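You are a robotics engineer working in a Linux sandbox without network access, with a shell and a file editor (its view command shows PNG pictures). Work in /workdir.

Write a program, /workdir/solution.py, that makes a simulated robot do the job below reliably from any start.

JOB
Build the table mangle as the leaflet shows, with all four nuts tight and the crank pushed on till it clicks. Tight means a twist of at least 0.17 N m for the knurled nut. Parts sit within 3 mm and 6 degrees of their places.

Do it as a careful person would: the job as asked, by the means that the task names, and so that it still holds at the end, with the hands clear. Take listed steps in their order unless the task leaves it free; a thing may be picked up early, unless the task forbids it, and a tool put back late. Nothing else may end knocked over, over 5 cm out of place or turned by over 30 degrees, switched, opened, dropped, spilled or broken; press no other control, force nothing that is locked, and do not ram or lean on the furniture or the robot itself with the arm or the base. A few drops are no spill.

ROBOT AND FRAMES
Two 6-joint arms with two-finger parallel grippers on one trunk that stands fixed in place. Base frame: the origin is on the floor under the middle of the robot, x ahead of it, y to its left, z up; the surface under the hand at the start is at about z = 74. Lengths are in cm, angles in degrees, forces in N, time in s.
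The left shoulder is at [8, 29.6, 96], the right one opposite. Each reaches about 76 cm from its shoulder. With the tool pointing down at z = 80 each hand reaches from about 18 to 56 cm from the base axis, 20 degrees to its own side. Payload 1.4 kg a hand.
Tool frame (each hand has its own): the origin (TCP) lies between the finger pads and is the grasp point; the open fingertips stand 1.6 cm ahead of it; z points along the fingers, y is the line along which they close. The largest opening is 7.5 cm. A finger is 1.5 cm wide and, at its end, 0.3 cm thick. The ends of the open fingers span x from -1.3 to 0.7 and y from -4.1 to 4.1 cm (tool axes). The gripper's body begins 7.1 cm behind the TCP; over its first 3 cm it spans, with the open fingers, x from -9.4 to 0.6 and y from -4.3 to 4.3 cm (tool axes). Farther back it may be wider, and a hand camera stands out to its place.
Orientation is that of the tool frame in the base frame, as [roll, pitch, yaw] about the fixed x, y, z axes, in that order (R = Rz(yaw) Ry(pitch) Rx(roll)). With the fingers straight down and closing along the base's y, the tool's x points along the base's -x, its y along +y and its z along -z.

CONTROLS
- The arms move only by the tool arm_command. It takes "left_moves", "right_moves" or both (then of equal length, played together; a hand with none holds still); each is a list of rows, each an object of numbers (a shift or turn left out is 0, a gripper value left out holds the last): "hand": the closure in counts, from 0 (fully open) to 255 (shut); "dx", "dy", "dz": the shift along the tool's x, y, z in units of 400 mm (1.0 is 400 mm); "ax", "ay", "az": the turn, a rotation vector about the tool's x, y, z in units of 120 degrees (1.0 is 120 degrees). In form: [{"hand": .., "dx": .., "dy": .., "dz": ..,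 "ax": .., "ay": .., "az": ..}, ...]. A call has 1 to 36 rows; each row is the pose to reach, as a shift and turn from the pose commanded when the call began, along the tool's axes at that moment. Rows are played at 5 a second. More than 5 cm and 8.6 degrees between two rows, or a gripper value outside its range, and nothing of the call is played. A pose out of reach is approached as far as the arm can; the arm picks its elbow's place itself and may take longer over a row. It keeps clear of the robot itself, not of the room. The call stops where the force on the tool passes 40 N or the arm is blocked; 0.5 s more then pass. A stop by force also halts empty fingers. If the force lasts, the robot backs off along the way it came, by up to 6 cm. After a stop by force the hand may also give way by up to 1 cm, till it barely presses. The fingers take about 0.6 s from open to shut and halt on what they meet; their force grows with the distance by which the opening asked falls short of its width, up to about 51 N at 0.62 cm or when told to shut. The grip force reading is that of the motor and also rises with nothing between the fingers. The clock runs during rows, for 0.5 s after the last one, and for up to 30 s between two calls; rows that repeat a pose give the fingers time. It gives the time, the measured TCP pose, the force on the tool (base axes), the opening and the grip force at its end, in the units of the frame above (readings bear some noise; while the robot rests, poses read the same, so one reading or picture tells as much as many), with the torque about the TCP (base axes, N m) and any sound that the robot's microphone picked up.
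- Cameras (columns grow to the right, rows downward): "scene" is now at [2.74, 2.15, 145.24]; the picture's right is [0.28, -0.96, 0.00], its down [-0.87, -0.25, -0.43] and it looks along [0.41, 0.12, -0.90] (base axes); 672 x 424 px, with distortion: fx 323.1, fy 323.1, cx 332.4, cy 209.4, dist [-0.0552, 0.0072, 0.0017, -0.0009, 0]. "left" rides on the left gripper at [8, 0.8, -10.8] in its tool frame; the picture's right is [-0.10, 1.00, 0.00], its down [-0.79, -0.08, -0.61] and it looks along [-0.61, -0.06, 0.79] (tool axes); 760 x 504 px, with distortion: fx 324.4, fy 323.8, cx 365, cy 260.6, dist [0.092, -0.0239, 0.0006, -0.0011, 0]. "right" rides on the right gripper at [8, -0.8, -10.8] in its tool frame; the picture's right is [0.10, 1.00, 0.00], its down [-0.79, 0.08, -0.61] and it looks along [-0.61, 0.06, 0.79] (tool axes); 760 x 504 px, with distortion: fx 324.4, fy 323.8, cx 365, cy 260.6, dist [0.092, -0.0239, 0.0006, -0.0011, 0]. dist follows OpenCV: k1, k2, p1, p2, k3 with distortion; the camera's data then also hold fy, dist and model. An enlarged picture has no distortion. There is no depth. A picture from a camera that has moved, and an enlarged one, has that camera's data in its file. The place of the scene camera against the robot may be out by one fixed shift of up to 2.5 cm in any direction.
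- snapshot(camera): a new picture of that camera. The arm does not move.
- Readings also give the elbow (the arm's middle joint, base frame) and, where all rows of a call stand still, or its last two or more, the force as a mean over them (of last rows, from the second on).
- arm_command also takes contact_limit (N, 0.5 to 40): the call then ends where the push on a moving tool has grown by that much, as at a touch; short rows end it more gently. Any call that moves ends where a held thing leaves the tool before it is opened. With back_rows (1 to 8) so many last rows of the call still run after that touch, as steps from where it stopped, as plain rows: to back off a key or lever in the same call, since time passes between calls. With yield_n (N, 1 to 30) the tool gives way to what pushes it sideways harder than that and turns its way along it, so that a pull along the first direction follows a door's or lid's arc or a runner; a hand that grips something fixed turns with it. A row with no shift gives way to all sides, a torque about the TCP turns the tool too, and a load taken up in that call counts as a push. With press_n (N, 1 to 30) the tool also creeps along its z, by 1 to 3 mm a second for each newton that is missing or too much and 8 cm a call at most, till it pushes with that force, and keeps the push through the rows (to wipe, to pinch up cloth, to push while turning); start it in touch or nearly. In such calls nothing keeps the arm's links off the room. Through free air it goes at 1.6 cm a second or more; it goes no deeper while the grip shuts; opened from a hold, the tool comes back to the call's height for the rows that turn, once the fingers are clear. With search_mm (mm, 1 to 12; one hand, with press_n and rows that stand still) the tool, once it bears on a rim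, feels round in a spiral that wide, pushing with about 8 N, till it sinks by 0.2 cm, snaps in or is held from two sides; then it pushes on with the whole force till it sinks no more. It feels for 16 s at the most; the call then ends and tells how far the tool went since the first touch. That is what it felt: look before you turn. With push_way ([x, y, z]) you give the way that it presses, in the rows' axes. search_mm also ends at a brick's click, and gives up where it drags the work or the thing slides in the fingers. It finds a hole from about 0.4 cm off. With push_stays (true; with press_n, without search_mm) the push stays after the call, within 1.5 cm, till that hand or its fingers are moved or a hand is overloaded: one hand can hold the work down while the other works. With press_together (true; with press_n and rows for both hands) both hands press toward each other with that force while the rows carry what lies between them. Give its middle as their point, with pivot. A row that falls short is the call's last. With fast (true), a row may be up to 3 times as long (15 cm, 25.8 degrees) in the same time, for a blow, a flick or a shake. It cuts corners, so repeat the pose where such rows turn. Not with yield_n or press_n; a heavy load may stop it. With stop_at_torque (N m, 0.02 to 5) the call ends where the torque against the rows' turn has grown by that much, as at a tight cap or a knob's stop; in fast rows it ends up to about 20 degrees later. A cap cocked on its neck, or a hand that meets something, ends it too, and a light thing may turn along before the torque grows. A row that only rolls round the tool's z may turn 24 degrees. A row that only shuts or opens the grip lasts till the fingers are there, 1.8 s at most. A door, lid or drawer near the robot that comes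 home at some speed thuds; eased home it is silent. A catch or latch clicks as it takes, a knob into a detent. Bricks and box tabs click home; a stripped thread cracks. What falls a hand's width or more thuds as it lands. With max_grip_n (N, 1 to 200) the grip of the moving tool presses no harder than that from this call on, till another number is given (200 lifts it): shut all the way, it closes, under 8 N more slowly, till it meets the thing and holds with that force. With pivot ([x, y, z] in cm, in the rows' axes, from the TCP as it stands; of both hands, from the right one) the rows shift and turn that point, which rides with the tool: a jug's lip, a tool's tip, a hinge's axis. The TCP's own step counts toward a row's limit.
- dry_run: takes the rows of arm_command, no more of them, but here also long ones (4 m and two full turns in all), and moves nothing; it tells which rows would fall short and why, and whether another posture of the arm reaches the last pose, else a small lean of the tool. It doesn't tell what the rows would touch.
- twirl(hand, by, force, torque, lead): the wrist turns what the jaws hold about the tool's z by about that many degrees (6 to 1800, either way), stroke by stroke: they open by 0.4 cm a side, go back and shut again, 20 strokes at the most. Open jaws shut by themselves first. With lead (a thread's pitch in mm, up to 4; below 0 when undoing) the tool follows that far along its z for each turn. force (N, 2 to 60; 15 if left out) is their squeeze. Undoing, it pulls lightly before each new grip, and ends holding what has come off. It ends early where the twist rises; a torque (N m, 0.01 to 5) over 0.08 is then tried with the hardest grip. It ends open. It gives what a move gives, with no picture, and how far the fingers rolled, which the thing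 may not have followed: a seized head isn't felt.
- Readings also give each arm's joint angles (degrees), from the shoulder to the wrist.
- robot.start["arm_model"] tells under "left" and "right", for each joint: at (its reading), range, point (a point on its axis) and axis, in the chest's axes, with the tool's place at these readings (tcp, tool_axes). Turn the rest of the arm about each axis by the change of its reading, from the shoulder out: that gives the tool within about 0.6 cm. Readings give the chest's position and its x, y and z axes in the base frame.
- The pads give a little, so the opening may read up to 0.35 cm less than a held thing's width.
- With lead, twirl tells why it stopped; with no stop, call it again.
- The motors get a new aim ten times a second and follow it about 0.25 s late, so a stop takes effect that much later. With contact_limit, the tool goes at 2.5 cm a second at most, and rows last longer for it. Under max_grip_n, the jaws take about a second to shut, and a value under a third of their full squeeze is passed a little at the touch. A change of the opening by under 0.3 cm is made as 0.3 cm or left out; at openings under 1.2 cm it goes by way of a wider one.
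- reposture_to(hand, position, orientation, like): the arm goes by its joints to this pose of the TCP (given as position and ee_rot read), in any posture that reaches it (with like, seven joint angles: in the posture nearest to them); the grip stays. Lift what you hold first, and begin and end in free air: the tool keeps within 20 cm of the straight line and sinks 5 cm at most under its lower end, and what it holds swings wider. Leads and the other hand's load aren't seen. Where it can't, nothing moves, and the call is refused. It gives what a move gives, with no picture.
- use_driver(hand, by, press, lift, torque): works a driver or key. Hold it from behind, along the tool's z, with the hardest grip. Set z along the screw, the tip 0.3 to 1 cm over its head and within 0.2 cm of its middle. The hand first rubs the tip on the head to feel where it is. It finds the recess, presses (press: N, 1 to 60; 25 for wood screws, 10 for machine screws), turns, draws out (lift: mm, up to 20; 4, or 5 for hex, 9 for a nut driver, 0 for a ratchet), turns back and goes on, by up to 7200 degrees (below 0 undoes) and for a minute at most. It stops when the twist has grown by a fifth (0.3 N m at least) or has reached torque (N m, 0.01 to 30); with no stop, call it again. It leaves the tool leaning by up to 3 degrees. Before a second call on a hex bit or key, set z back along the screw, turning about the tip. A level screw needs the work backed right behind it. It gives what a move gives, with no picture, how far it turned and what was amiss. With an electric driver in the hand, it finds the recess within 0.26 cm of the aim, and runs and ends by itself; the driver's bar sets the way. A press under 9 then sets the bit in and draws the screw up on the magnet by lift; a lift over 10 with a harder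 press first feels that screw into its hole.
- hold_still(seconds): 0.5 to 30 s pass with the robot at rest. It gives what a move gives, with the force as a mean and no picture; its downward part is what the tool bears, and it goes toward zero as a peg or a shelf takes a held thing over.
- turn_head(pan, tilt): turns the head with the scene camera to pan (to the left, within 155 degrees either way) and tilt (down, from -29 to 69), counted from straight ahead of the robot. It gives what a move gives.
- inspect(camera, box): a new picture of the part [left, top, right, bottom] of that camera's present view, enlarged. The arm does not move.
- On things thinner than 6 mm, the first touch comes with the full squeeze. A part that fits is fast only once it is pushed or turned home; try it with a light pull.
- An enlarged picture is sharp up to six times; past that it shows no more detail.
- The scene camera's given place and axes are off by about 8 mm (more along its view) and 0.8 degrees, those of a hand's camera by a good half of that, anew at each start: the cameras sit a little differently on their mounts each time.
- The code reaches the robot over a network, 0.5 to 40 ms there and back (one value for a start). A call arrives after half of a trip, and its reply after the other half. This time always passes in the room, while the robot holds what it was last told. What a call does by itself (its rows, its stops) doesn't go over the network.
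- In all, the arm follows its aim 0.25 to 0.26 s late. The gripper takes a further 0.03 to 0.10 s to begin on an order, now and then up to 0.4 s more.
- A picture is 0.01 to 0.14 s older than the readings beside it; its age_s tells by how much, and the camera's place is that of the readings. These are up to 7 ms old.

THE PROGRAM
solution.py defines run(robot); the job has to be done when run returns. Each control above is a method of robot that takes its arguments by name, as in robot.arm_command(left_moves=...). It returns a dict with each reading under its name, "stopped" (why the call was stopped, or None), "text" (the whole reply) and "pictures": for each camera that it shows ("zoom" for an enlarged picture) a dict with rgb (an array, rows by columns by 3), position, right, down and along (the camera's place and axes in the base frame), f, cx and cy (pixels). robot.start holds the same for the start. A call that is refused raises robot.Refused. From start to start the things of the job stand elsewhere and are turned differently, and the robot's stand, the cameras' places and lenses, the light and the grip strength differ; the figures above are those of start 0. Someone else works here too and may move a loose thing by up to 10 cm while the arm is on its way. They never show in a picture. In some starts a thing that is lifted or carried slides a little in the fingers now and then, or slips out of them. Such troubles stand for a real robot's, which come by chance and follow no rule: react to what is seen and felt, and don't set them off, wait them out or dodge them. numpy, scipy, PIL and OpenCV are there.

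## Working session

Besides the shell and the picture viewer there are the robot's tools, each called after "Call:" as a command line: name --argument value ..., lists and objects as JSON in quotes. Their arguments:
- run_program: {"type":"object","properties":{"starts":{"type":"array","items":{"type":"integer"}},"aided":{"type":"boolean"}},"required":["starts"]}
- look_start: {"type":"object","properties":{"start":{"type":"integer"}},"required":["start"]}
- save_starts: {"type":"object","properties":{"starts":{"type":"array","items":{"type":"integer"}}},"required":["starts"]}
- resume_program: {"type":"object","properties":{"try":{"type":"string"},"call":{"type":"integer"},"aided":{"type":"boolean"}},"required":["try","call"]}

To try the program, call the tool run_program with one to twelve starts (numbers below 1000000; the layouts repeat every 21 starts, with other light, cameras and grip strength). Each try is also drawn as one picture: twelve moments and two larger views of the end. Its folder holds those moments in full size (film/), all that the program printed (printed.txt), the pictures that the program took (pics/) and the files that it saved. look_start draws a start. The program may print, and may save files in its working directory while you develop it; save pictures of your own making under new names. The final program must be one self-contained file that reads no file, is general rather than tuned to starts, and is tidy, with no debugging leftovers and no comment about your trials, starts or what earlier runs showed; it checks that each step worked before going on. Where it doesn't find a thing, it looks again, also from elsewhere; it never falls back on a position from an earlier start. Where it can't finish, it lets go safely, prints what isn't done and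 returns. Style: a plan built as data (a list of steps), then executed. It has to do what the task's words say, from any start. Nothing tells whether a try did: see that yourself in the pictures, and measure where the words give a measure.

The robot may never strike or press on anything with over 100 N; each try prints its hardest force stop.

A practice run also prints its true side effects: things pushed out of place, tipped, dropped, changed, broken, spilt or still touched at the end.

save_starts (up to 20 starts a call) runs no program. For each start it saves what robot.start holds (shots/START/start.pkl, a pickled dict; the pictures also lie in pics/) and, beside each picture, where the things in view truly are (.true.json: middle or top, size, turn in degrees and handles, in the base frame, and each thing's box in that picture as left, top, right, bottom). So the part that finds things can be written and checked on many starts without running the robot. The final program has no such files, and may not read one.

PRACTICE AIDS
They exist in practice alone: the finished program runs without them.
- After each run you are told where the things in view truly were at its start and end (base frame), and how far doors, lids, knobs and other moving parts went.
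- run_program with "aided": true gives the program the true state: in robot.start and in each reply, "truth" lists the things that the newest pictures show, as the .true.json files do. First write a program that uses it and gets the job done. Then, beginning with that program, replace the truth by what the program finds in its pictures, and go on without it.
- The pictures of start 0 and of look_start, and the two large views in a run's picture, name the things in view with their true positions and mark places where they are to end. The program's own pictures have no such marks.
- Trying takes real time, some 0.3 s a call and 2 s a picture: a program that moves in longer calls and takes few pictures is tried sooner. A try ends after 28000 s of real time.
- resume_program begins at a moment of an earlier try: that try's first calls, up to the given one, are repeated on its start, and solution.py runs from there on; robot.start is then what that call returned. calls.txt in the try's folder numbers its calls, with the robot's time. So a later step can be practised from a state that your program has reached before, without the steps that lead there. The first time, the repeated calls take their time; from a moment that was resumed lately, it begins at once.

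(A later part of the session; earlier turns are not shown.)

```bash
cd /workdir/dev; cat arm.py; cat parts.py
```

```text
from space import *
from functools import lru_cache
from scipy.optimize import least_squares

# ---------------------------------------------------------------- driving an arm

JOINT_PACE = np.array([1.5, 1.5, 1.5, 2.5, 3., 5.])
JOINT_SPREAD = np.array([12., 18, 20, 25, 20, 30])
JOINT_STIFFNESS = np.array([320., 320, 320, 15, 15, 10])
# Spreads of the arm's errors: joint offsets, sag of four joints, shift and turn of the tool, shift of the base.
ERROR_MEAN = np.r_[[0.] * 6, 0.3, 0.8, 0.5, 0, 0.1, 0, -0.3, 0, -0.3, 0, 0, 0, 0]
ERROR_SPREAD = np.r_[[0.7] * 3, [2.] * 3, [0.5] * 4, [0.15] * 3, 0.25, 0.25, 0.7, [0.35] * 3]


class Trouble(Exception):
    """Something did not work out; the step may be tried again."""


class NoGrip(Trouble):
    """A thing lies where no hand can take it."""


def reading_pose(reply, side):
    R = Rotation.from_euler('xyz', reply[side + '_ee_rot'], degrees=True).as_matrix()
    return pose(R, reply[side + '_position'])


@lru_cache(None)
def _hand(tenths):
    solids = fingers(tenths / 10)
    whole = Shape(solids, spacing=0.12)
    sharp = (whole.points[:, 2] > -5) & (whole.points[:, [0, 2]].max(1) > -3)
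    rest = [s for s in solids if s.tag != 'finger'] + [box(-10, -7.3, -1.5, 1.5, -11.5, -8.6),
                                                       box(-2, 7, -0.9, 0.9, -12.6, -11.2),
                                                       box(6.8, 9.2, -1.8, 1.8, -12, -9.6),
                                                       cone(2, (-4.4, 0), 2.8, 2.8, -14, -8.6, n=12)]
    return (Shape(solids, layout=tuple(a[sharp] for a in whole.layout)),
            finger_skin(tenths / 10), skin(rest, 1.4))


def hand(opening):
    """The hand's shape, and points on its fingers and on the rest of it."""
    return _hand(int(round(opening * 10)))


class Arm:
    """One arm with its camera. Poses are true ones: the readings corrected by the arm's fitted errors."""

    def __init__(self, robot, side):
        self.robot, self.side, self.reply = robot, side, robot.start
        self.commanded = self.measured = reading_pose(self.reply, side)
        self.camera = robot.start['pictures'][side]
        self.given_mount = self.mount = inv(self.measured) @ View(self.camera).T
        self.errors, self.sag = ERROR_MEAN, np.zeros(6)
        self.held = self.grip = self.width = self.in_hand = self.other = self.tint = None
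        self.rng = np.random.default_rng(0)

    def __getitem__(self, name):
        return self.reply[f'{self.side}_{name}']

    @property
    def q(self):
        return solve_joints(self.side, self.measured)[0]

    @property
    def T(self):
        return self.pose(self.q)

    @property
    def aim(self):
        """Where the tool has been told to be."""
        return self.pose(solve_joints(self.side, self.commanded)[0])

    @property
    def opening(self):
        return min(FULL_OPENING, max(0., self['width']))

    def slack(self, q, errors):
        """How far the joints truly stand from their readings."""
        fore, wrist = np.radians(q[..., 1] + q[..., 2]), np.radians(q[..., 1:4].sum(-1))
        hand_out, swing = np.sin(wrist) * np.sin(np.radians(q[..., 4])), np.cos(wrist) * np.cos(np.radians(q[..., 4]))
        none = 0 * fore
        loads = np.stack([none, np.sin(np.radians(q[..., 1])), np.sin(fore), hand_out, swing, none], -1)
        return errors[:6] + loads * np.r_[0, errors[6:10], 0]

    def pose(self, q, errors=None):
        e = self.errors if errors is None else errors
        return shift(*e[16:]) @ chain(self.side, q + self.slack(q, e))[0] @ twist(np.r_[e[10:13], np.radians(e[13:16])])

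    def joints(self, T):
        """The readings that put the tool at these poses, and the room left to the limits."""
        e = self.errors
        true, room = solve_joints(self.side, shift(*-e[16:]) @ T @ inv(twist(np.r_[e[10:13], np.radians(e[13:16])])))
        q = true - self.slack(true - self.slack(true, e), e)
        bend = np.radians(q[..., 2]) - math.atan2(6, 24.5)
        stretch = np.where(true[..., 2] > 13.8, np.degrees(bend) / 2.5, room)
        return q, np.minimum(np.minimum(q - RANGES[:, 0], RANGES[:, 1] - q).min(-1), stretch)

    def free(self, q, relief, opening, margin=0., load=None, shy=True):
        """Whether the arm, with a load given by points in the tool's frame, is clear at these joint angles."""
        T, balls = self.pose(q), chain(self.side, q)[1]
        _, finger_points, body_points = hand(opening)
        ok = (relief.clear(apply(T, finger_points), 0.1 + margin) & relief.clear(balls, 4.2 + min(margin, 1.)) &
              relief.clear(apply(T, body_points), 0.8 + margin, 0.3 + margin) &
              (np.minimum(q - RANGES[:, 0], RANGES[:, 1] - q).min(-1) > 1.5))
        if load is not None:
            ok &= relief.clear(apply(T, load), max(0.2, margin), margin)
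        if shy:
            mine = np.concatenate([balls, apply(T, HAND_BALLS)], -2)
            ok &= np.linalg.norm(mine[..., None, :] - self.other.balls(), axis=-1).min((-1, -2)) > 11
        return ok

    def balls(self):
        T, balls = chain(self.side, self.q)
        return np.vstack([balls, apply(T, HAND_BALLS)])

    def bulk(self):
        """The arm and its hand as things that may be in a camera's way."""
        T, balls = chain(self.side, self.q)
        joints = [foot(self.side), balls[0], balls[1], balls[2], apply(T, (-4.4, 0, -7))]
        links = [tube(a - 4 * unit(b - a), b + 4 * unit(b - a) * (r > 4.5), r)
                 for a, b, r in zip(joints, joints[1:], (5.5, 7, 4.5, 4.5))]
        return [(Shape(links), np.eye(4), 0.), (hand(self.opening)[0], self.T, 0.3)]

    def take_reply(self, reply):
        for arm in (self, self.other):
            arm.reply, arm.measured = reply, reading_pose(reply, arm.side)
        return reply

    def play(self, commands, closure=None, **options):
        """Plays commanded poses as rows. Returns why the arm stopped, or None."""
        while len(commands):
            steps = untwist(inv(self.commanded) @ commands[:36])
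            steps = np.c_[steps[:, :3] / 40, np.degrees(steps[:, 3:]) / 120]
            n = int(np.argmax(np.r_[np.maximum(np.abs(steps[:, :3]).max(1), np.linalg.norm(steps[:, 3:], axis=1)), 2] > 1))
            rows = [dict(zip(('dx', 'dy', 'dz', 'ax', 'ay', 'az'), map(float, step))) for step in steps[:n]]
            if closure is not None:
                rows[0]['hand'] = closure
            stopped = self.take_reply(self.robot.arm_command(**{self.side + '_moves': rows}, **options))['stopped']
            self.commanded, commands = (self.measured, []) if stopped else (commands[n - 1], commands[n:])
            if stopped:
                return stopped
        return None

    def settle(self):
        """After a move through free air, a command that the arm did not follow has been cut short by the robot."""
        distance, angle = gap(self.commanded, self.measured)
        if (distance > 0.5 or angle > 2) and (self.held is None or self.held.kind.small):
            self.commanded = self.measured
        self.sag = np.zeros(6)
        self.learn_sag()

    def glide(self, goals, step=1.5, **options):
        """Straight lines through some poses. Returns why the arm stopped, or None."""
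        stops = [self.aim] + list(np.reshape(goals, (-1, 4, 4)))
        q, room = self.joints(np.concatenate([between(a, b, step, 3 * step if step < 2 else 6) for a, b in zip(stops, stops[1:])]))
        if room.min() < 0:
            raise Trouble('a straight move leaves the reach of the arm')
        return self.play(chain(self.side, q)[0], **options)

    def move(self, goals, step=1.5, **options):
        stopped = self.glide(goals, step, **options)
        if stopped:
            raise Trouble(f'the {self.side} arm was stopped: {stopped}')

    def reach(self, T, step=1.):
        """A short straight move through free air that allows for the arm's sag."""
        self.move([T @ inv(twist(self.sag))] * 2, step)
        self.learn_sag()

    def feel(self, T, step=0.5, limit=16.):
        """A slow straight move that ends at a touch. Returns whether it went all the way."""
        return not self.glide([T @ inv(twist(self.sag))] * 2, step, contact_limit=limit)

    def strain(self, T, force):
        """How far the joints give, in degrees, when the tool pushes with some force at a pose."""
        q = self.joints(T)[0]
        levers = (chain(self.side, q + np.eye(6) / 2)[0] - chain(self.side, q - np.eye(6) / 2)[0])[:, :3, 3]
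        return np.degrees(np.degrees(levers @ force) / 100 / JOINT_STIFFNESS)

    def push(self, T, *forces):
        """Holds the tool at a pose while it pushes with one force after another. Returns why it stopped, or None."""
        q = self.joints(T)[0]
        stops = [solve_joints(self.side, self.commanded)[0]] + [q + self.strain(T, force) for force in forces]
        rows = np.vstack([line_of(a, b, (0.3, 0.3, 0.3, 2, 2, 2))[1:] for a, b in zip(stops, stops[1:])] + [stops[-1]] * 2)
        return self.play(chain(self.side, rows)[0])

    def learn_sag(self):
        excess = untwist(inv(self.aim) @ self.T) - self.sag
        size = np.linalg.norm(excess[:3]) + 15 * np.linalg.norm(excess[3:])
        self.sag = self.sag + excess * size ** 2 / (size ** 2 + 0.3 ** 2)

    def travel(self, T, relief, opening=None):
        """Goes to a pose round everything on the table."""
        goal, room = self.joints(T)
        start = solve_joints(self.side, self.commanded)[0]
        load = None if self.held is None else apply(self.in_hand, self.held.kind.skin)
        width = self.opening if opening is None else max(opening, self.opening)
        ends = np.array([start, goal])
        for margin in (2., 1.2, 0.6, 0.3, 0.):
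            if room > 0 and self.free(ends, relief, width, margin, load)[int(not margin):].all():
                route = find_route(start, goal, lambda q: self.free(q, relief, width, margin, load),
                                   JOINT_PACE, JOINT_SPREAD, self.rng, 150)
                if route:
                    break
        else:
            raise Trouble(f'no free way for the {self.side} arm')
        step, commands = 3.5 if self.held is None else 2.2, []
        for a, b in zip(route, route[1:]):
            fine = chain(self.side, line_of(a, b, 1.))[0]
            steps = np.array([gap(p, q) for p, q in zip(fine, fine[1:])]) / (step, 7.)
            n = max(1, math.ceil(steps.max() * len(steps)))
            commands += list(chain(self.side, np.linspace(a, b, n + 1)[list(range(1, n + 1)) + [n]])[0])
        stopped = self.play(np.array(commands), None if opening is None else closure_for(opening))
        if stopped:
            raise Trouble(f'the {self.side} arm was stopped: {stopped}')
        self.settle()

    def open(self, opening):
        self.play(np.array([self.commanded] * 2), closure_for(opening))

    def close(self, force):
        self.play(np.array([self.commanded] * 4), 255, max_grip_n=force)

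    def look(self, points=None, spare=1., area=None):
        """An enlarged picture that shows some points or an area of the camera's picture, or else all of it."""
        if points is not None:
            area = picture_box(self.camera, apply(inv(self.T @ self.mount), points), spare)
        area = area or [0, 0, *self.camera['rgb'].shape[1::-1]]
        picture = self.robot.inspect(camera=self.side, box=area)['pictures']['zoom']
        view = View(picture)
        self.measured = view.T @ inv(self.given_mount)
        view.q, view.tool = self.q, self.T
        view.T, view.cover = view.tool @ self.mount, [(hand(self.opening)[0], view.tool, 0.12), (ROBOT_BODY, np.eye(4), 0.2)]
        return view

    def find_mount(self):
        """Fits the camera's place on the hand to the outlines of the fingers."""
        sights = []
        for opening in (2.5, FULL_OPENING):
            self.open(opening)
            view = self.look(area=[130, 150, 600, 462])
            view.T = self.given_mount
            sights.append((view, hand(self.opening)[0]))
        hold = stiffness((0.25, 0.25, 0.5), 0.3, self.given_mount)
        view, shape = sights[-1]
        starts = [shift(*self.given_mount[:3, :3] @ (a, b, 0)) for a in (-0.4, 0, 0.4) for b in (-0.4, 0, 0.4)]
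        fits = [fit_pose([view], shape, T, (0.6, 0.4, 0.2), (np.eye(4), hold))[0] for T in starts]
        T = max(fits, key=lambda T: edge_score([view], shape, T, 0.04)[0])
        for reach in (0.2, 0.1, 0.06):
            traces = [Trace(view, shape, T, reach, most=900) for view, shape in sights]
            for _ in range(4):
                information, pull = hold.copy(), hold @ untwist(inv(T))
                for t in traces:
                    H, g = t.equations(inv(t.view.T) @ T, max(1., 0.3 * reach * t.scale), t.contour)
                    information, pull = information + H, pull + g
                T = T @ twist(np.linalg.solve(information, pull))
        self.mount = inv(T) @ self.given_mount


HAND_BALLS = np.array([[0., 0, -1], [-6, 0, -6], [-1, 0, -6], [6.5, 0, -11], [-4.4, 0, -12]])


def closure_for(opening):
    return int(round(255 * (1 - min(opening, FULL_OPENING) / FULL_OPENING)))


def picture_box(camera, Y, spare):
    """The part of a camera's picture that shows points given in its frame, with some centimetres to spare."""
    Y = Y[Y[:, 2] > 1] if (Y[:, 2] > 1).any() else np.array([[0., 0, 1]])
    size = np.array(camera['rgb'].shape[1::-1], float)
    xy = (Y[:, :2] / Y[:, 2:]).clip(-1.3, 1.3)
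    r2 = (xy ** 2).sum(1, keepdims=True)
    uv = xy * (1 + r2 * (camera['dist'][0] + r2 * camera['dist'][1])) * camera['f'] + (camera['cx'], camera['cy'])
    border = spare * camera['f'] / Y[:, 2:]
    lo, hi = (uv - border).min(0).clip(0, size), (uv + border).max(0).clip(0, size)
    half = size / 2 * np.clip(((hi - lo) / size).max(), 1 / 6, 1)
    middle = ((lo + hi) / 2).clip(half, size - half)
    return [int(v) for v in np.round(np.r_[middle - half, middle + half])]


def fit_errors(arms, sightings):
    """Fits the arms' errors to sightings, and returns the shift and turn of the map that goes with them.

    A sighting is (arm, joint angles, pose of the tool on the map, root of its information)."""
    n = len(ERROR_SPREAD)
    groups = [(k, arm, *map(np.array, list(zip(*own))[1:]))
              for k, arm in enumerate(arms) for own in [[s for s in sightings if s[0] is arm]] if own]

    def correction(x):
        return shift(40 + x[-3], x[-2]) @ turn_z(x[-1]) @ shift(-40)

    def misfits(x):
        out = [(x[:2 * n] - np.tile(ERROR_MEAN, 2)) / np.tile(ERROR_SPREAD, 2), x[2 * n:] / (3, 3, 1)]
        for k, arm, q, seen, roots in groups:
            e = (roots @ untwist(inv(correction(x) @ seen) @ arm.pose(q, x[k * n:k * n + n]))[..., None])[..., 0]
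            out.append((e / (1 + (e ** 2).mean(1, keepdims=True) / 4) ** 0.35).ravel())
        return np.concatenate(out)

    x = least_squares(misfits, np.r_[arms[0].errors, arms[1].errors, 0, 0, 0], x_scale='jac', max_nfev=40).x
    arms[0].errors, arms[1].errors = x[:n], x[n:2 * n]
    return correction(x)
from kin import *
from functools import lru_cache

# ---------------------------------------------------------------- the parts

TABLE = 74.
CHEEK, STUD, BOARD_PEG = 12.5, 2.9, 7.
BASE_TOP, SLOT_FLOOR, BRACKET_TOP, POST_TOP, SPACER_TOP, STUD_TOP = 1.4, 5.6, 8.39, 16.25, 19.31, 21.4
HALF_TURN = [np.eye(4), turn_z(180)]


def frame_shape():
    solids = [prism(rounded(14.95, 7.43, 2), 2, 0.4, BASE_TOP, 'base')]
    for sx in (1, -1):
        x = sx * CHEEK
        solids.append(prism([(-6.16, BASE_TOP), (6.16, BASE_TOP), (4, SLOT_FLOOR), (-4, SLOT_FLOOR)], 0, x - 0.97, x + 0.97))
        for sy in (1, -1):
            post = [(0.9, SLOT_FLOOR), (4, SLOT_FLOOR), (4, 15.84), (3.7, POST_TOP), (1.12, POST_TOP), (0.9, 15.86)]
            bracket = [(4, 3.67), (9.38, 7.78), (9.38, BRACKET_TOP), (4, BRACKET_TOP)]
            solids.append(prism(np.array(post) * (sy, 1), 0, x - 0.97, x + 0.97))
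            solids.append(prism(np.array(bracket) * (sy, 1), 0, x - 0.78, x + 0.78))
            solids += rod(2, (x, sy * STUD), 0.65, POST_TOP, SPACER_TOP, 'spacer')
            solids += rod(2, (x, sy * STUD), 0.29, SPACER_TOP, STUD_TOP, 'stud', (0, 0.1))
            solids += rod(2, (x, sy * BOARD_PEG), 0.37, BRACKET_TOP, 9.89, 'peg', (0, 0.14))
    return Shape(solids, spacing=0.2)


def bearing_solids(back, face):
    """Block with two flanges and a round seat in one face."""
    r, depth = 0.83, 0.37
    ys = np.linspace(-1, 1, 7) * math.sqrt(r * r - (r - depth) ** 2)
    zs = np.r_[face, face - np.sign(face - back) * (np.sqrt(r * r - ys ** 2) - r + depth), face]
    solids = []
    for x0, x1, half in ((-1.1, 1.1, 0.82), (1.1, 1.5, 1.4), (-1.5, -1.1, 1.4)):
        y = np.r_[-half, ys, half]
        solids += [prism([(y[i], back), (y[i + 1], back), (y[i + 1], zs[i + 1]), (y[i], zs[i])], 0, x0, x1)
                   for i in range(8)]
    return solids


def roller_shape(long_end):
    solids = rod(0, (0, 0), 2.5, -10.8, 10.8, 'body', (0.2, 0.2)) + rod(0, (0, 0), 0.8, -10.8, -14.4, 'shaft', (0, 0.12))
    if long_end:
        solids += rod(0, (0, 0), 0.8, 10.8, 15.1, 'shaft') + rod(0, (0, 0), 0.6, 15.1, 17.2, 'shaft', (0, 0.12))
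    else:
        solids += rod(0, (0, 0), 0.8, 10.8, 14.4, 'shaft', (0, 0.12))
    return Shape(solids, [ring(circle(1.7), 0, s * 10.8) for s in (1, -1)], spacing=0.2)


def rail_shape():
    x = np.linspace(-11.4, 11.4, 17)
    arch = np.r_[np.c_[x, 3.8 - 2.93 * (x / 11.4) ** 2], [(11.4, 0), (-11.4, 0)]]
    solids = [box(s * 11.4, s * 13.8, -4.1, 4.1, 0, 0.72, 'plate') for s in (1, -1)] + [prism(arch, 1, -0.72, 0.72)]
    holes = [ring(circle(0.36, (a * CHEEK, b * STUD)), 2, 0.72) for a in (1, -1) for b in (1, -1)]
    return Shape(solids, holes, spacing=0.15)


def pan_shape():
    wall = Solid(section(rounded(9.8, 2.55, 0.75), 2, 0), section(rounded(10, 2.75, 0.75), 2, 2))
    return Shape([wall], [ring(rounded(9.8, 2.55, 0.55), 2, 2)], spacing=0.15)


def nut_shape():
    solids = rod(2, (0, 0), 0.71, 0, 0.55) + rod(2, (0, 0), 1.17, 0.55, 1.6, bevel=(0.05, 0.1))
    return Shape(solids, [ring(circle(0.33), 2, z) for z in (0, 1.6)], spacing=0.06)


def board_shape():
    holes = [ring(circle(0.44, (s * CHEEK, 0)), 2, 1.2) for s in (1, -1)]
    return Shape([box(-13.8, 13.8, -2.4, 2.4, 0, 1.2)], holes, spacing=0.15)


def crank_shape():
    arm = [(0.79, -1), (0.79, -6.08), (0, -6.63), (-0.79, -6.08), (-0.79, -1)]
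    handle = [(2.9, 0.75), (3.4, 1.12), (5., 1.05), (7.7, 1.27), (8.85, 1.27), (9.45, 0.75)]
    solids = rod(0, (0, 0), 1.28, 0, 2.92, bevel=(0.06, 0.06)) + [prism(arm, 0, 2.25, 2.89)]
    solids += [cone(0, (0, -5.7), r0, r1, x0, x1, 'handle') for (x0, r0), (x1, r1) in zip(handle, handle[1:])]
    return Shape(solids, [ring(circle(0.74), 0, 0), ring(circle(1.28), 0, 2.12)], spacing=0.1)


def pinches(centres, closing, width, leans, depths=(0.65,), cost=0.):
    """Grips as (tool pose in the part's frame, width, cost). closing turns the tool about the centre."""
    return [(shift(*centre) @ closing @ tool(0, lean) @ shift(0.05, 0, -depth), width, cost + 0.3 * i + 0.4 * j)
            for i, centre in enumerate(centres) for lean in leans for j, depth in enumerate(depths)]


@lru_cache(None)
def finger_skin(opening):
    return skin([s for s in fingers(opening) if s.tag == 'finger'], 0.6)


class Kind:
    """A sort of thing: its shape and paint, the turns that leave it unchanged, its grips and how it can lie."""

    def __init__(self, name, count, shape, paint, turns, grips=(), ups=((0, 0, 1),), spare=1.6, force=200):
        self.name, self.count, self.shape, self.paint, self.turns = name, count, shape, paint, np.array(turns)
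        grips = [g for g in grips if shape.distance(apply(g[0], finger_skin(g[1] + 0.4))).min() > 0]
        self.grips, self.widths, self.costs = (np.array([g[k] for g in grips]) for k in range(3))
        self.spare, self.force, self.small = spare, force, shape.radius < 4
        self.skin = skin(shape.solids, 0.9)
        self.rests = []
        for up in unit(ups):
            T = pose(Rotation.align_vectors([(0, 0, 1)], [up])[0].as_matrix())
            centre = apply(T, shape.centre)
            self.rests.append(shift(-centre[0], -centre[1], -apply(T, shape.corners)[:, 2].min()) @ T)
        self.stands = [T for T in self.rests if np.abs(T[2, :3]).max() > 0.99]

    def yaws(self, rest, step):
        """Headings that all give a different look in one way of lying."""
        same = sum(abs((rest @ T @ inv(rest))[2, 2] - 1) < 1e-6 for T in self.turns)
        return np.linspace(0, 360 / same, math.ceil(360 / same / step), endpoint=False) if same < 8 else [0.]


ANY_LEAN, SOME_LEAN = range(-165, 181, 15), range(-30, 46, 5)
ABOUT_X, ABOUT_Z = [turn_x(a) for a in range(0, 360, 15)], [turn_z(a) for a in range(0, 360, 15)]
ALONG = [(x, 0) for x in (0, 2, -2, 4, -4)]
STRAIGHT, ACROSS = np.eye(4), turn_z(90)
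BLOCK_UPS = [(0, 0, 1), (0, 1, 0), (1, 0, 0)]
WOOD_HEIGHT = 2.2
TURNED_OVER = shift(z=WOOD_HEIGHT) @ turn_x(180)

FRAME = Kind('frame', 1, frame_shape(), 'red', HALF_TURN,
             [g for s in (1, -1) for g in
              pinches([(CHEEK, s * 2.4, z) for z in (9, 12, 14.5)], ACROSS, 2., range(-80, 81, 10), (0.,)) +
              pinches([(CHEEK, s * 7, 6.8)], ACROSS, 1.6, range(-80, 81, 10), (0.3,)) +
              pinches([(CHEEK, s * 2.43, z) for z in (9, 12, 14.5)], STRAIGHT, 3.1, range(-80, 81, 10), (0.2,), 0.5)],
             spare=1.2)
PAN = Kind('drip pan', 1, pan_shape(), 'white', HALF_TURN,
           pinches([(x, y, 1.2) for x, y in ALONG], STRAIGHT, 5.4, SOME_LEAN), spare=1.8, force=20)
WOOD = Kind('wooden bearing', 2, Shape(bearing_solids(0, WOOD_HEIGHT), spacing=0.07), 'brown', HALF_TURN,
            pinches([(0, 0, 1.3), (0, 0, 0.9)], ACROSS, 3., ANY_LEAN, (0.65, 1.)) +
            pinches([(1.1, 0, 1.1)], STRAIGHT, 2.8, ANY_LEAN, (0.65, 1.), 1.), BLOCK_UPS)
BRASS = Kind('brass bearing', 2, Shape(bearing_solids(3, 0) + rod(2, (0, 0), 0.49, 3, 4.2, bevel=(0, 0.12)), spacing=0.07),
             'brass', HALF_TURN, pinches([(0, 0, 2.), (0, 0, 2.4), (0, 0, 1.5)], ACROSS, 3., ANY_LEAN, (0.65, 1.)) +
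             pinches([(1.1, 0, 1.6)], STRAIGHT, 2.8, ANY_LEAN, (0.65, 1.), 1.), BLOCK_UPS)
DRIVE_ROLLER = Kind('drive roller', 1, roller_shape(True), 'black', ABOUT_X,
                    pinches([(x, 0, 0) for x in (0.3, 1.8, -1.2)], STRAIGHT, 5., SOME_LEAN, (0.,)))
TOP_ROLLER = Kind('top roller', 1, roller_shape(False), 'cream', ABOUT_X + [turn_z(180) @ T for T in ABOUT_X],
                  pinches([(x, 0, 0) for x in (0, 1.5, -1.5)], STRAIGHT, 5., SOME_LEAN, (0.,)))
SPRING = Kind('spring', 2, Shape(rod(2, (0, 0), 0.88, 0, 2.6), [ring(circle(0.65), 2, z) for z in (0, 2.6)], spacing=0.06),
              'steel', ABOUT_Z + [shift(z=2.6) @ turn_x(180) @ T for T in ABOUT_Z],
              pinches([(0, 0, 1.7), (0, 0, 1.3)], STRAIGHT, 1.8, range(-90, 91, 15), (0.5, 0.9)), [(0, 0, 1), (1, 0, 0)])
RAIL = Kind('top rail', 1, rail_shape(), 'red', HALF_TURN,
            pinches([(x, y, 2.7) for x, y in ALONG], STRAIGHT, 1.45, SOME_LEAN))
NUT = Kind('knurled nut', 4, nut_shape(), 'brass', ABOUT_Z, pinches([(0, 0, 1.1)], STRAIGHT, 2.35, ANY_LEAN, (0.65, 1.)),
           [(0, 0, 1), (0.47, 0, 0.88), (1, 0, 0), (0, 0, -1)])
BOARD = Kind('feed board', 2, board_shape(), 'pine', HALF_TURN,
             pinches([(x, y, 0.75) for x, y in ALONG], STRAIGHT, 4.8, SOME_LEAN, (0.95, 1.25)))
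CRANK = Kind('crank', 1, crank_shape(), 'black', [np.eye(4)],
             [g for a in (90, -90) for flip in HALF_TURN
              for g in pinches([(x, 0, -5.7) for x in (6.2, 5, 8)], turn_x(a) @ flip, 2.3, SOME_LEAN, (0.6,))], [(0, 1, 0), (0, -1, 0)])
PARTS = [FRAME, RAIL, DRIVE_ROLLER, TOP_ROLLER, BOARD, PAN, CRANK, BRASS, NUT, WOOD, SPRING]

PEG_BOARD = Kind('peg board', 1, Shape([box(-13, 13, -4.9, 4.9, 0, 0.9)]), 'oak', HALF_TURN)
CRADLE = Kind('cradle', 1, Shape([box(-6.4, 6.4, -7.7, 7.7, 0, 0.9), box(-5.8, 5.8, -7, 7, 0.9, 1.2, drawn=False)]),
              'brown', HALF_TURN)
LEAFLET = Kind('leaflet', 1, Shape([prism([(0, 0), (15, 26.1), (15.1, 26.1), (20, 0)], 1, -21, 21)], spacing=0.5),
               'cream', [np.eye(4)])
FIXTURES = [LEAFLET, PEG_BOARD, CRADLE]


class Thing:
    """A thing in the room. A fitted part has a place in the frame's coordinates and moves with it."""

    def __init__(self, kind, T, score=0.):
        self.kind, self.shape, self.T, self.score, self.place = kind, kind.shape, T, score, None

    @property
    def centre(self):
        return apply(self.T, self.shape.centre)
```

```bash
cd /workdir/dev; cat look.py; cat devtools.py; cat e5.py; cat build.py; ls /workdir /workdir/runs 2>/dev/null | head -60
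```

```text
from find import *

# ---------------------------------------------------------------- looking round

SCENE_TILES = [[x, y, x + 240, y + 151] for y in (0, 136, 273) for x in (0, 216, 432)]
LANDMARKS = (FRAME, BOARD, RAIL, PEG_BOARD, TOP_ROLLER, DRIVE_ROLLER)
LARGE = (RAIL, DRIVE_ROLLER, TOP_ROLLER, BOARD, PEG_BOARD, PAN, CRANK)
UNKNOWN_TABLE = Shape([box(16, 100, -70, 110, TABLE, TABLE + STUD_TOP + 1)])


class Lookout(Stock):
    """The robot's cameras and the arms that carry them."""

    def __init__(self, robot):
        super().__init__()
        self.robot, self.rng = robot, np.random.default_rng(1)
        self.left, self.right = self.arms = Arm(robot, 'left'), Arm(robot, 'right')
        self.left.other, self.right.other = self.right, self.left
        self.scene = self.scene_tint = self.last_place = None
        self.scene_fix, self.sightings = np.eye(4), []

    def relief(self, *without):
        if not self.things:
            return Relief([(UNKNOWN_TABLE, np.eye(4))])
        out = list(without) + [arm.held for arm in self.arms]
        return Relief([(t.shape, t.T) for t in self.things if t not in out])

    def carry(self, T):
        super().carry(T)
        self.scene_fix = T @ self.scene_fix
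        self.sightings = [(arm, q, T @ seen, root) for arm, q, seen, root in self.sightings]

    def park(self, arm, swing=115):
        swing *= SIDES[arm.side]
        T = tool(swing, 8, 0, foot(arm.side) + apply(turn_z(swing), (21, 0, 5)))
        if gap(arm.T, T)[0] > 3:
            arm.travel(T, self.relief())

    def go(self, arm, T, opening=None, relief=None):
        """Takes an arm to a pose, with the other one out of its way."""
        other = arm.other
        if np.linalg.norm(other.balls()[:, None] - np.linspace(foot(arm.side), T[:3, 3], 6), axis=2).min() < 28:
            self.park(other, 45)
        arm.travel(T, relief or self.relief(), opening)

    def scene_view(self, points=None, spare=2.):
        """The whole scene in a sharp picture, or the part of it that shows some points."""
        if points is None:
            self.scene = self.robot.snapshot(camera='scene')['pictures']['scene']
            view = stitch(self.scene, [self.robot.inspect(camera='scene', box=b)['pictures']['zoom'] for b in SCENE_TILES])
        else:
            area = picture_box(self.scene, apply(inv(self.scene_fix @ View(self.scene).T), points), spare)
            view = View(self.robot.inspect(camera='scene', box=area)['pictures']['zoom'])
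        view.T, view.cover = self.scene_fix @ view.T, [(ROBOT_BODY, np.eye(4), 0.5)] + self.left.bulk() + self.right.bulk()
        return view

    def scan(self, view, point, tint, *without, detail=22.):
        """Makes a view of the table near a point ready for a search for unknown things."""
        steps = np.arange(-1, 1, 0.02) * 0.6 * view.size[0] / view.f * np.linalg.norm(view.T[:3, 3] - point)
        region = np.array([(point[0] + a, point[1] + b, TABLE) for a in steps for b in steps])
        scan = Scan(view.shrunk(detail * np.linalg.norm(view.T[:3, 3] - point) / view.f), region, tint)
        self.screen(scan, *without)
        return scan

    def map_table(self):
        """Finds the table and the large things on it with the scene camera."""
        for arm in self.arms:
            self.park(arm)
        ahead = heading(self.robot.start['pictures']['scene']['along'])
        for pan in (ahead, 20., 45., -5.):
            self.robot.turn_head(pan=float(pan), tilt=58.)
            view = self.scene_view()
            view.cover, self.things = [], []
            scan = Scan(view, TABLE_MIDDLE)
            self.outline, self.scene_tint = scan.table(), scan.white[1:]
            for kind in (FRAME, LEAFLET, BOARD, PEG_BOARD, RAIL):
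                self.find_large(scan, kind, 1.5)
            if self.of_kind(FRAME):
                break
        else:
            self.things = []
            raise Trouble('the frame is not to be seen')
        for _ in range(2):
            T = true_level(view, self.things) @ inv(view.T)
            self.carry(T)
            view.T = T @ view.T
        self.things, scan = [], Scan(view, TABLE_MIDDLE)
        for kind in (FRAME, LEAFLET):
            self.find_large(scan, kind)
        shown = scan.table()
        scan.keep_to(shown)
        self.outline = cv2.boxPoints(cv2.minAreaRect(shown)).astype(float)
        for kind in LARGE:
            self.find_large(scan, kind)
        trace('map', *[t.kind.name for t in self.things], view=view, items=[(t.shape, t.T) for t in self.things])  #DEV
        if not self.of_kind(FRAME):
            self.things = []
            raise Trouble('the frame is not to be seen')

    def take_in(self, scan, enlarge, farthest):
        """Adds the missing things that a scan shows, and notes the bare table in it."""
        for kind in self.missing(LARGE):
            self.find_large(scan, kind, 0.3)
        self.find_small(scan, enlarge)
        low, high = scan.view.project(self.grid), scan.view.project(self.grid + (0, 0, 2))
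        self.seen |= (scan.view.inside(low, 8) & scan.view.inside(high, 8) & ~lookup(scan.hidden, low) &
                      (np.linalg.norm(self.grid - scan.eye, axis=-1) < farthest))
        trace('missing', *[k.name for k in self.missing()], view=scan.view, items=[(t.shape, t.T) for t in self.things])  #DEV

    def survey(self):
        """Checks the map against the scene camera and looks for what is missing."""
        for arm in self.arms:
            self.park(arm)
        view = self.scene_view()
        scan = Scan(view, TABLE_MIDDLE, self.scene_tint)
        self.screen(scan)
        scan.keep_to(self.outline)
        self.take_in(scan, lambda point: self.scan(self.scene_view(point[None]), point, self.scene_tint), 150)

    def viewpoints(self, arm, points, near, far, margin=3., n=4000):
        """Reachable tool poses from which the camera sees most of some points, with their joint angles."""
        u, middle = self.rng.uniform, points.mean(0)
        outward = heading(middle - foot(arm.side))
        R = (spin(2, np.radians(outward + u(-115, 115, n))) @ spin(1, np.radians(u(-42, 25, n))) @
             spin(0, np.radians(u(-25, 25, n))) @ TOOL_DOWN[:3, :3])
        aim = apply(arm.mount, unit(np.c_[u(-0.3, 0.3, n), u(-0.3, 0.5, n), np.ones(n)]) * u(near, far, (n, 1)))
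        T = np.tile(np.eye(4), (n, 1, 1))
        T[:, :3, :3], T[:, :3, 3] = R, middle - (R @ aim[..., None])[..., 0]
        q, room = arm.joints(T)
        T, q = T[room > 5], q[room > 5]
        ok = arm.free(q, self.relief(), FULL_OPENING, margin, shy=False)
        T, q = T[ok][:300], q[ok][:300]
        camera = View(arm.camera, arm.mount)
        uv = camera.pixels(apply(inv(T @ arm.mount), points))
        seen = camera.inside(uv, 15) & (lookup(camera.mask(hand(FULL_OPENING)[0], np.eye(4)), uv) == 0)
        eyes = np.repeat((T @ arm.mount)[:, :3, 3], len(points), 0)
        for shape, U in [(ROBOT_BODY, np.eye(4))] + [(t.shape, t.T) for t in self.things if not t.kind.small]:
            if shape.distance(apply(inv(U), points)).mean() > 0.3:
                X = apply(inv(U), np.tile(points, (len(T), 1)))
                seen &= ~shape.blocks(X, apply(inv(U), eyes), 0.2).reshape(seen.shape)
        share = seen.mean(1)
        ok = (share > 0.85 * share.max(initial=0)) & (share > 0.2)
        return T[ok], q[ok]

    def visit(self, points, near, far, arms=None):
        """Brings a hand's camera to where it looks down on some points. Returns the arm, or None."""
        middle = points.mean(0)
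        for arm in arms or sorted(self.arms, key=lambda a: np.linalg.norm(middle - foot(a.side)) - 8 * (a is self.left)):
            for stretch in (1, 1.6):
                T, q = self.viewpoints(arm, points, near, far * stretch) if arm.held is None else ([], [])
                if len(T):
                    rays = (T @ arm.mount)[:, :3, 3] - middle
                    cost = (np.abs(unit(rays)[:, 2] - 0.82) * 200 + np.linalg.norm(rays, axis=1) * 2 +
                            np.abs(q - arm.q)[:, 3:].max(1) / 4)
                    self.go(arm, T[np.argmin(cost)], FULL_OPENING)
                    return arm
        return None

    def sweep(self, kinds, near=None, looks=10):
        """Looks with the hands' cameras at the unseen parts of the table till some kinds are all found."""
        reach = np.min([np.linalg.norm((self.grid - foot(side))[..., :2], axis=-1) for side in SIDES], 0)
        open_ = (inset(self.outline, self.grid) > -3) & (reach < 70) & (self.relief().under(self.grid, 0.6) < TABLE + 1.5)
        for _ in range(looks):
            wanted = self.missing(kinds)
            unseen = open_ & ~self.seen
            if not wanted or not unseen.any():
                break
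            likely = [near] if near is not None else [t.centre for t in self.things if t.kind.small == wanted[0].small]
            distance = np.linalg.norm(self.grid[:, :, None, :2] - np.array(likely + [foot('left')])[:, :2], axis=-1)
            weight = unseen * (0.02 + np.exp(-distance[..., :max(1, len(likely))].min(-1) / (8 if wanted[0].small else 25)))
            weight = cv2.GaussianBlur(weight, (0, 0), 3 if wanted[0].small else 6) * unseen
            middle = self.grid.reshape(-1, 3)[np.argmax(weight)]
            patch = unseen & (np.linalg.norm(self.grid - middle, axis=-1) < 10)
            points = self.grid[patch][::max(1, patch.sum() // 25)] + (0, 0, 1)
            open_ &= np.linalg.norm(self.grid - middle, axis=-1) > 5
            arm = self.visit(points, 22, 30)
            if arm:
                view = arm.look(points, 5 if wanted[0].small else 14)
                self.take_in(self.scan(view, middle, arm.tint, detail=13),
                             lambda point: self.scan(arm.look(point[None], 3.5), point, arm.tint), 50)

    def sight(self, arm, thing, spread):
        """Finds a landmark although the camera may point some degrees wrong, and learns the arm's errors from it."""
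        view = arm.look(apply(thing.T, thing.shape.corners), 1 + spread / 2)
        eye = shift(*view.T[:3, 3])
        grid = np.arange(-spread, spread + 0.1, 1.5)
        starts = [eye @ pose(rot(view.T[:3, :3] @ np.radians([a, b, 0]))) @ inv(eye) @ thing.T for a in grid for b in grid]
        score, T, information = best_fit([view], thing.shape, starts, stiffness(2, 3), 0.45, self.cover(thing))
        trace('sight', arm.side, thing.kind.name, score, gap(T, thing.T), view=view, items=[(thing.shape, T)])  #DEV
        if score < 0.42:
            return False
        A = adjoint(inv(view.tool) @ T)
        doubt = A @ (np.linalg.inv(information) + np.linalg.inv(stiffness(0.12, 0.25))) @ A.T
        root = np.linalg.cholesky(np.linalg.inv(doubt + np.linalg.inv(stiffness(0.08, 0.2)))).T
        self.sightings.append((arm, view.q, thing.T @ inv(T) @ view.tool, root))
        if arm.tint is None:
            arm.tint = Scan(view, table_grid(0.5).reshape(-1, 3)).white[1:]
        self.carry(fit_errors(self.arms, self.sightings))
        return True

    def calibrate(self, arm, count):
        """Looks at landmarks from poses spread over the arm's reach."""
        marks = [t for t in self.of_kind(*LANDMARKS) if np.linalg.norm((t.centre - foot(arm.side))[:2]) < 62 or t is self.frame]
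        for _ in range(count + 4):
            known = [s[1] for s in self.sightings if s[0] is arm]
            if len(known) >= count:
                break
            options = []
            for thing in [self.frame] if len(known) < 2 else self.rng.permutation(marks)[:3]:
                skin = apply(thing.T, thing.kind.skin[::len(thing.kind.skin) // 20])
                T, q = self.viewpoints(arm, skin, 20, 34 if known and thing is not self.frame else 55, 3. if known else 7.)
                apart = np.linalg.norm((q[:, None] - np.array(known + [arm.q])) * (2, 1, 1, 1, 1.5, 0.7), axis=2).min(1)
                options += [(a - np.abs(p - arm.q).max() / 5, U, thing) for a, U, p in zip(apart, T, q)]
            if options:
                _, T, thing = max(options, key=lambda o: o[0])
                self.go(arm, T, FULL_OPENING)
                self.sight(arm, thing, 3 if len(known) > 1 else 9)
        if sum(s[0] is arm for s in self.sightings) < count / 2:
            raise Trouble(f'the {arm.side} camera does not find the things that the scene camera shows')
from job import *
import pickle,time,os,traceback,io,json
np.set_printoptions(precision=2,suppress=True,linewidth=200)
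UNITS=np.array([1,1,1,57.3,57.3,57.3])
DEV=dict(log=None,n=0,calls=0,t0=time.time(),robot=None)
def overlay(view,items):
    img=view.rgb.copy()
    for sh,T in items:
        t=Trace(view,sh,T,.1,(),700)
        for u,c in zip(t.uv,t.contour): cv2.circle(img,tuple(int(a) for a in np.round(u*16)),10,(0,255,0) if c else (0,255,255),-1,cv2.LINE_AA,4)
    return img
def trace(*a,view=None,items=()):
    if DEV['log'] is None: DEV['log']=open('log.txt','w');os.makedirs('dbg',exist_ok=True)
    def f(x):
        if isinstance(x,(float,np.floating)): return '%.2f'%x
        if isinstance(x,tuple): return '('+' '.join(map(f,x))+')'
        if isinstance(x,np.ndarray) and x.ndim==1: return '['+' '.join('%.2f'%v for v in x)+']'
        return str(x)
    s='c%d %s'%(DEV['calls'],' '.join(map(f,a)))
    if view is not None:
        DEV['n']+=1;s+=' #%d'%DEV['n'];cv2.imwrite('dbg/%03d.jpg'%DEV['n'],overlay(view,items)[...,::-1],[1,85])
        pickle.dump(dict(call=getattr(view,'call',None),T=view.T,f=view.f,c=view.c,tool=getattr(view,'tool',None),width=getattr(view,'width',None),items=[T for _,T in items],text=s),open('dbg/%03d.pkl'%DEV['n'],'wb'))
    print(s,file=DEV['log'],flush=True)
class Counted:
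    def __init__(s,r): s._r=r;s.start=r.start;s.Refused=r.Refused;s.truth={}
    def __getattr__(s,name):
        f=getattr(s._r,name)
        def g(**k):
            r=f(**k);DEV['calls']+=1;s.last=r
            if r.get('truth'): s.truth=r['truth']
            if r.get('stopped') or name in('twirl',) or any(w in r.get('text','') for w in('sound','click','thud','crack','heard')): trace('REPLY',name,{a:b for a,b in k.items() if 'moves' not in a},' | '.join(l for l in r['text'].split('\n') if not l.startswith(('left_','right_','chest','head','truth')))[:600])
            return r
        return g
_look=Arm.look
def _look2(self,*a,**k):
    v=_look(self,*a,**k);v.call=DEV['calls'];v.width=self.opening;return v
Arm.look=_look2
NAMES={'mangle frame':FRAME,'coil spring':SPRING,'wide peg board':PEG_BOARD,**{k.name:k for k in PARTS}}
def from_truth(t):
    k=NAMES[t['name']];c=np.array(t['centre'])
    R=turn_z(t['yaw']-90) if 'roller' in k.name else turn_z(t['yaw'])
    return Thing(k,shift(*c)@R@shift(*-k.shape.centre))
class _P(pickle.Pickler):
    def persistent_id(s,o):
        if isinstance(o,Kind): return ('kind',o.name)
        if isinstance(o,Counted): return ('robot',0)
        if isinstance(o,Shape):
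            for k in PARTS+FIXTURES:
                if k.shape is o: return ('shape',k.name)
        if isinstance(o,type) and o.__module__==Shop.__module__: return ('class',o.__name__)
        if isinstance(o,dict) and 'pictures' in o and 'text' in o: return ('reply',0)
def save_state(shop,tag):
    shop.left.take_reply(shop.robot.hold_still(seconds=0.5))
    with open('state_%s.pkl'%tag,'wb') as f:
        _P(f).dump((DEV['calls'],shop))
    trace('STATE',tag,'t=%.0f'%shop.left.reply['t'],'real=%.0f'%(time.time()-DEV['t0']))
def load_state(path,robot):
    class U(pickle.Unpickler):
        def persistent_load(s,p):
            K={k.name:k for k in PARTS+FIXTURES}
            return {'kind':lambda:K[p[1]],'shape':lambda:K[p[1]].shape,'robot':lambda:robot,'class':lambda:globals()[p[1]],'reply':lambda:robot.start}[p[0]]()
    DEV['calls'],shop=U(open('/workdir/runs/'+path,'rb')).load();shop.__class__=Fitter;DEV['shop']=shop
    for a in shop.arms: a.measured=reading_pose(robot.start,a.side) if a.side+'_position' in robot.start else a.measured
    return shop
def upright(shop):
    for t in shop.of_kind(WOOD):
        if t.T[2,2]<-.5: t.T=t.T@TURNED_OVER
REC=[]
_play=Arm.play
def _play2(self,commands,*a,**k):
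    r=_play(self,commands,*a,**k)
    REC.append((DEV['calls'],self.side,np.array(commands[-1]),self.measured,np.array(self['wrist_force']),np.array(self['torque']),self['width'],r))
    return r
Arm.play=_play2
def guarded(f):
    def run(robot):
        robot=Counted(robot)
        try: f(robot)
        except Exception: trace(traceback.format_exc())
        pickle.dump(REC,open('rec.pkl','wb'));trace('END real=%.0f'%(time.time()-DEV['t0']))
    return run
def dbg_view(run,n):
    import glob
    d=glob.glob('/workdir/runs/%03d_*'%run)[0];m=pickle.load(open(d+'/dbg/%03d.pkl'%n,'rb'))
    js=[(f,json.load(open(f))) for f in sorted(glob.glob(d+'/pics/*_zoom.json'))]
    ref=cv2.imread(d+'/dbg/%03d.jpg'%n).astype(float)
    c=[(np.abs(cv2.imread(f[:-4]+'png')-ref).mean(),f,j) for f,j in js if abs(j['f']-m['f'])<.6 and abs(j['cx']-m['c'][0])<.6 and abs(j['cy']-m['c'][1])<.6]
    _,f,j=min(c,key=lambda x:x[0]);v=View(dict(j,rgb=cv2.imread(f[:-4]+'png')[...,::-1]),m['T'])
    v.tool,v.items,v.width,v.file=m['tool'],m['items'],m['width'],f
    if v.tool is not None: v.cover=[(hand(v.width)[0],v.tool,.12)]
    return v
def truth(robot,*names):
    r=robot.snapshot(camera='scene');t=r['truth'];F=[x for x in t if x['name']=='mangle frame'][0];c=np.array(F['centre'])-(0,0,10.7)
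    yaw=F['yaw'] if 'shop' not in DEV or abs(wrap(F['yaw']-level(DEV['shop'].frame.T)[2]))<90 else F['yaw']+180
    for x in t:
        if any(n in x['name'] for n in names):
            p=apply(turn_z(-yaw),np.array(x['centre'])-c)
            if abs(p[1])<11 and abs(p[0])<26: trace('  TRUE',x['name'],p,wrap(x['yaw']-yaw),'tilt',x.get('tilt'),np.array(x.get('foot_top_z',[74,74]))-74)
_gauge=Fitter.gauge
def _gauge2(self,arm,spread):
    _gauge(self,arm,spread);t=self.robot.truth;th=arm.held
    F=[x for x in t if x['name']=='mangle frame'] if t else []
    c=[x for x in t if NAMES.get(x['name']) is th.kind] if F else []
    if c:
        F=F[0];yaw=F['yaw']+180*(abs(wrap(F['yaw']-level(self.frame.T)[2]))>90);mine=apply(inv(self.frame.T),th.centre)
        e=min([mine-apply(turn_z(-yaw),np.array(x['centre'])-F['centre']+(0,0,10.7)) for x in c],key=np.linalg.norm);trace('  ERR',th.kind.name,e)
Fitter.gauge=_gauge2
def do_steps(shop,robot,steps):
    for i in steps:
        for a in range(6):
            try: r=shop.fit(PLAN[i]);break
            except Trouble as t:
                trace('TROUBLE',t)
                if any(a.held for a in shop.arms): raise
        else: raise Trouble('gave up')
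        if robot.truth: truth(robot,PLAN[i].kind.name)
        shop.result=r;save_state(shop,str(i))
from devtools import *
@guarded
def run(robot):
    shop=load_state('023_start8/state_0.pkl',robot);L,R=shop.arms;upright(shop)
    F=shop.frame
    T=[F.T@shift(-CHEEK,0,18.5)@turn_z(a)@TOOL_DOWN for a in (90,-90)];T=max(T,key=lambda T:L.joints(T)[1])
    shop.go(L,raised(T,2),3.2);shop.see_frame([L.look()],.5)
    T=[F.T@shift(-CHEEK,0,18.5)@turn_z(a)@TOOL_DOWN for a in (90,-90)];T=max(T,key=lambda T:L.joints(T)[1])
    L.reach(T)
    for d in np.arange(2,5.5,.4):
        ok=L.feel(raised(T,-d));trace('probe',18.5-d,(inv(F.T)@L.T)[:3,3],np.array(L['wrist_force']))
        if not ok or (inv(F.T)@L.T)[2,3]>18.5-d+.3: break
    L.reach(raised(T,2))
    do_steps(shop,robot,range(1,10))
import re,sys
MODS='geo kin parts space arm see find look shop job'.split()
def build(tail=None,final=False):
    imports=[];body=[]
    import os
    for m in [m for m in MODS if os.path.exists(f'/workdir/dev/{m}.py')]+([] if final else ['devtools'])+([tail] if tail else []):
        for l in open(f'/workdir/dev/{m}.py').read().rstrip().split('\n')+['','']:
            if re.match(r'from (%s|devtools) import \*'%'|'.join(MODS),l): continue
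            if re.match(r'(import|from) \w',l):
                if l not in imports: imports.append(l)
                continue
            if final and l.rstrip().endswith('#DEV'): continue
            body.append(l)
    imports.sort(key=lambda l:(l.split()[1].split('.')[0] in('cv2','numpy','scipy'),l.startswith('from'),l))
    doc=open('/workdir/dev/doc.txt').read() if final else ''
    s=doc+'\n'.join(imports)+'\n\n'+'\n'.join(body).rstrip()+'\n'
    s=re.sub(r'\n{4,}','\n\n\n',s)
    compile(s,'solution.py','exec');open('/workdir/solution.py','w').write(s);print(len(s.split('\n')),'lines')
if __name__=='__main__': build(None if sys.argv[1]=='final' else sys.argv[1],sys.argv[1]=='final')
/workdir:
L
dev
pics
runs
shots
solution.py
start0

/workdir/runs:
002_start0
003_start0
004_start8
005_start8
006_start8
007_start10
008_start10
009_start10
010_start11
010_start28
010_start7
011_start0
012_start0
013_start21
013_start22
013_start23
013_start24
013_start25
013_start26
013_start27
013_start28
013_start29
013_start30
014_start28
015_start8
016_start8
017_start8
018_start8
019_start8
020_start8
021_start8
022_start8
023_start8
024_start8
025_start8
026_start8
```

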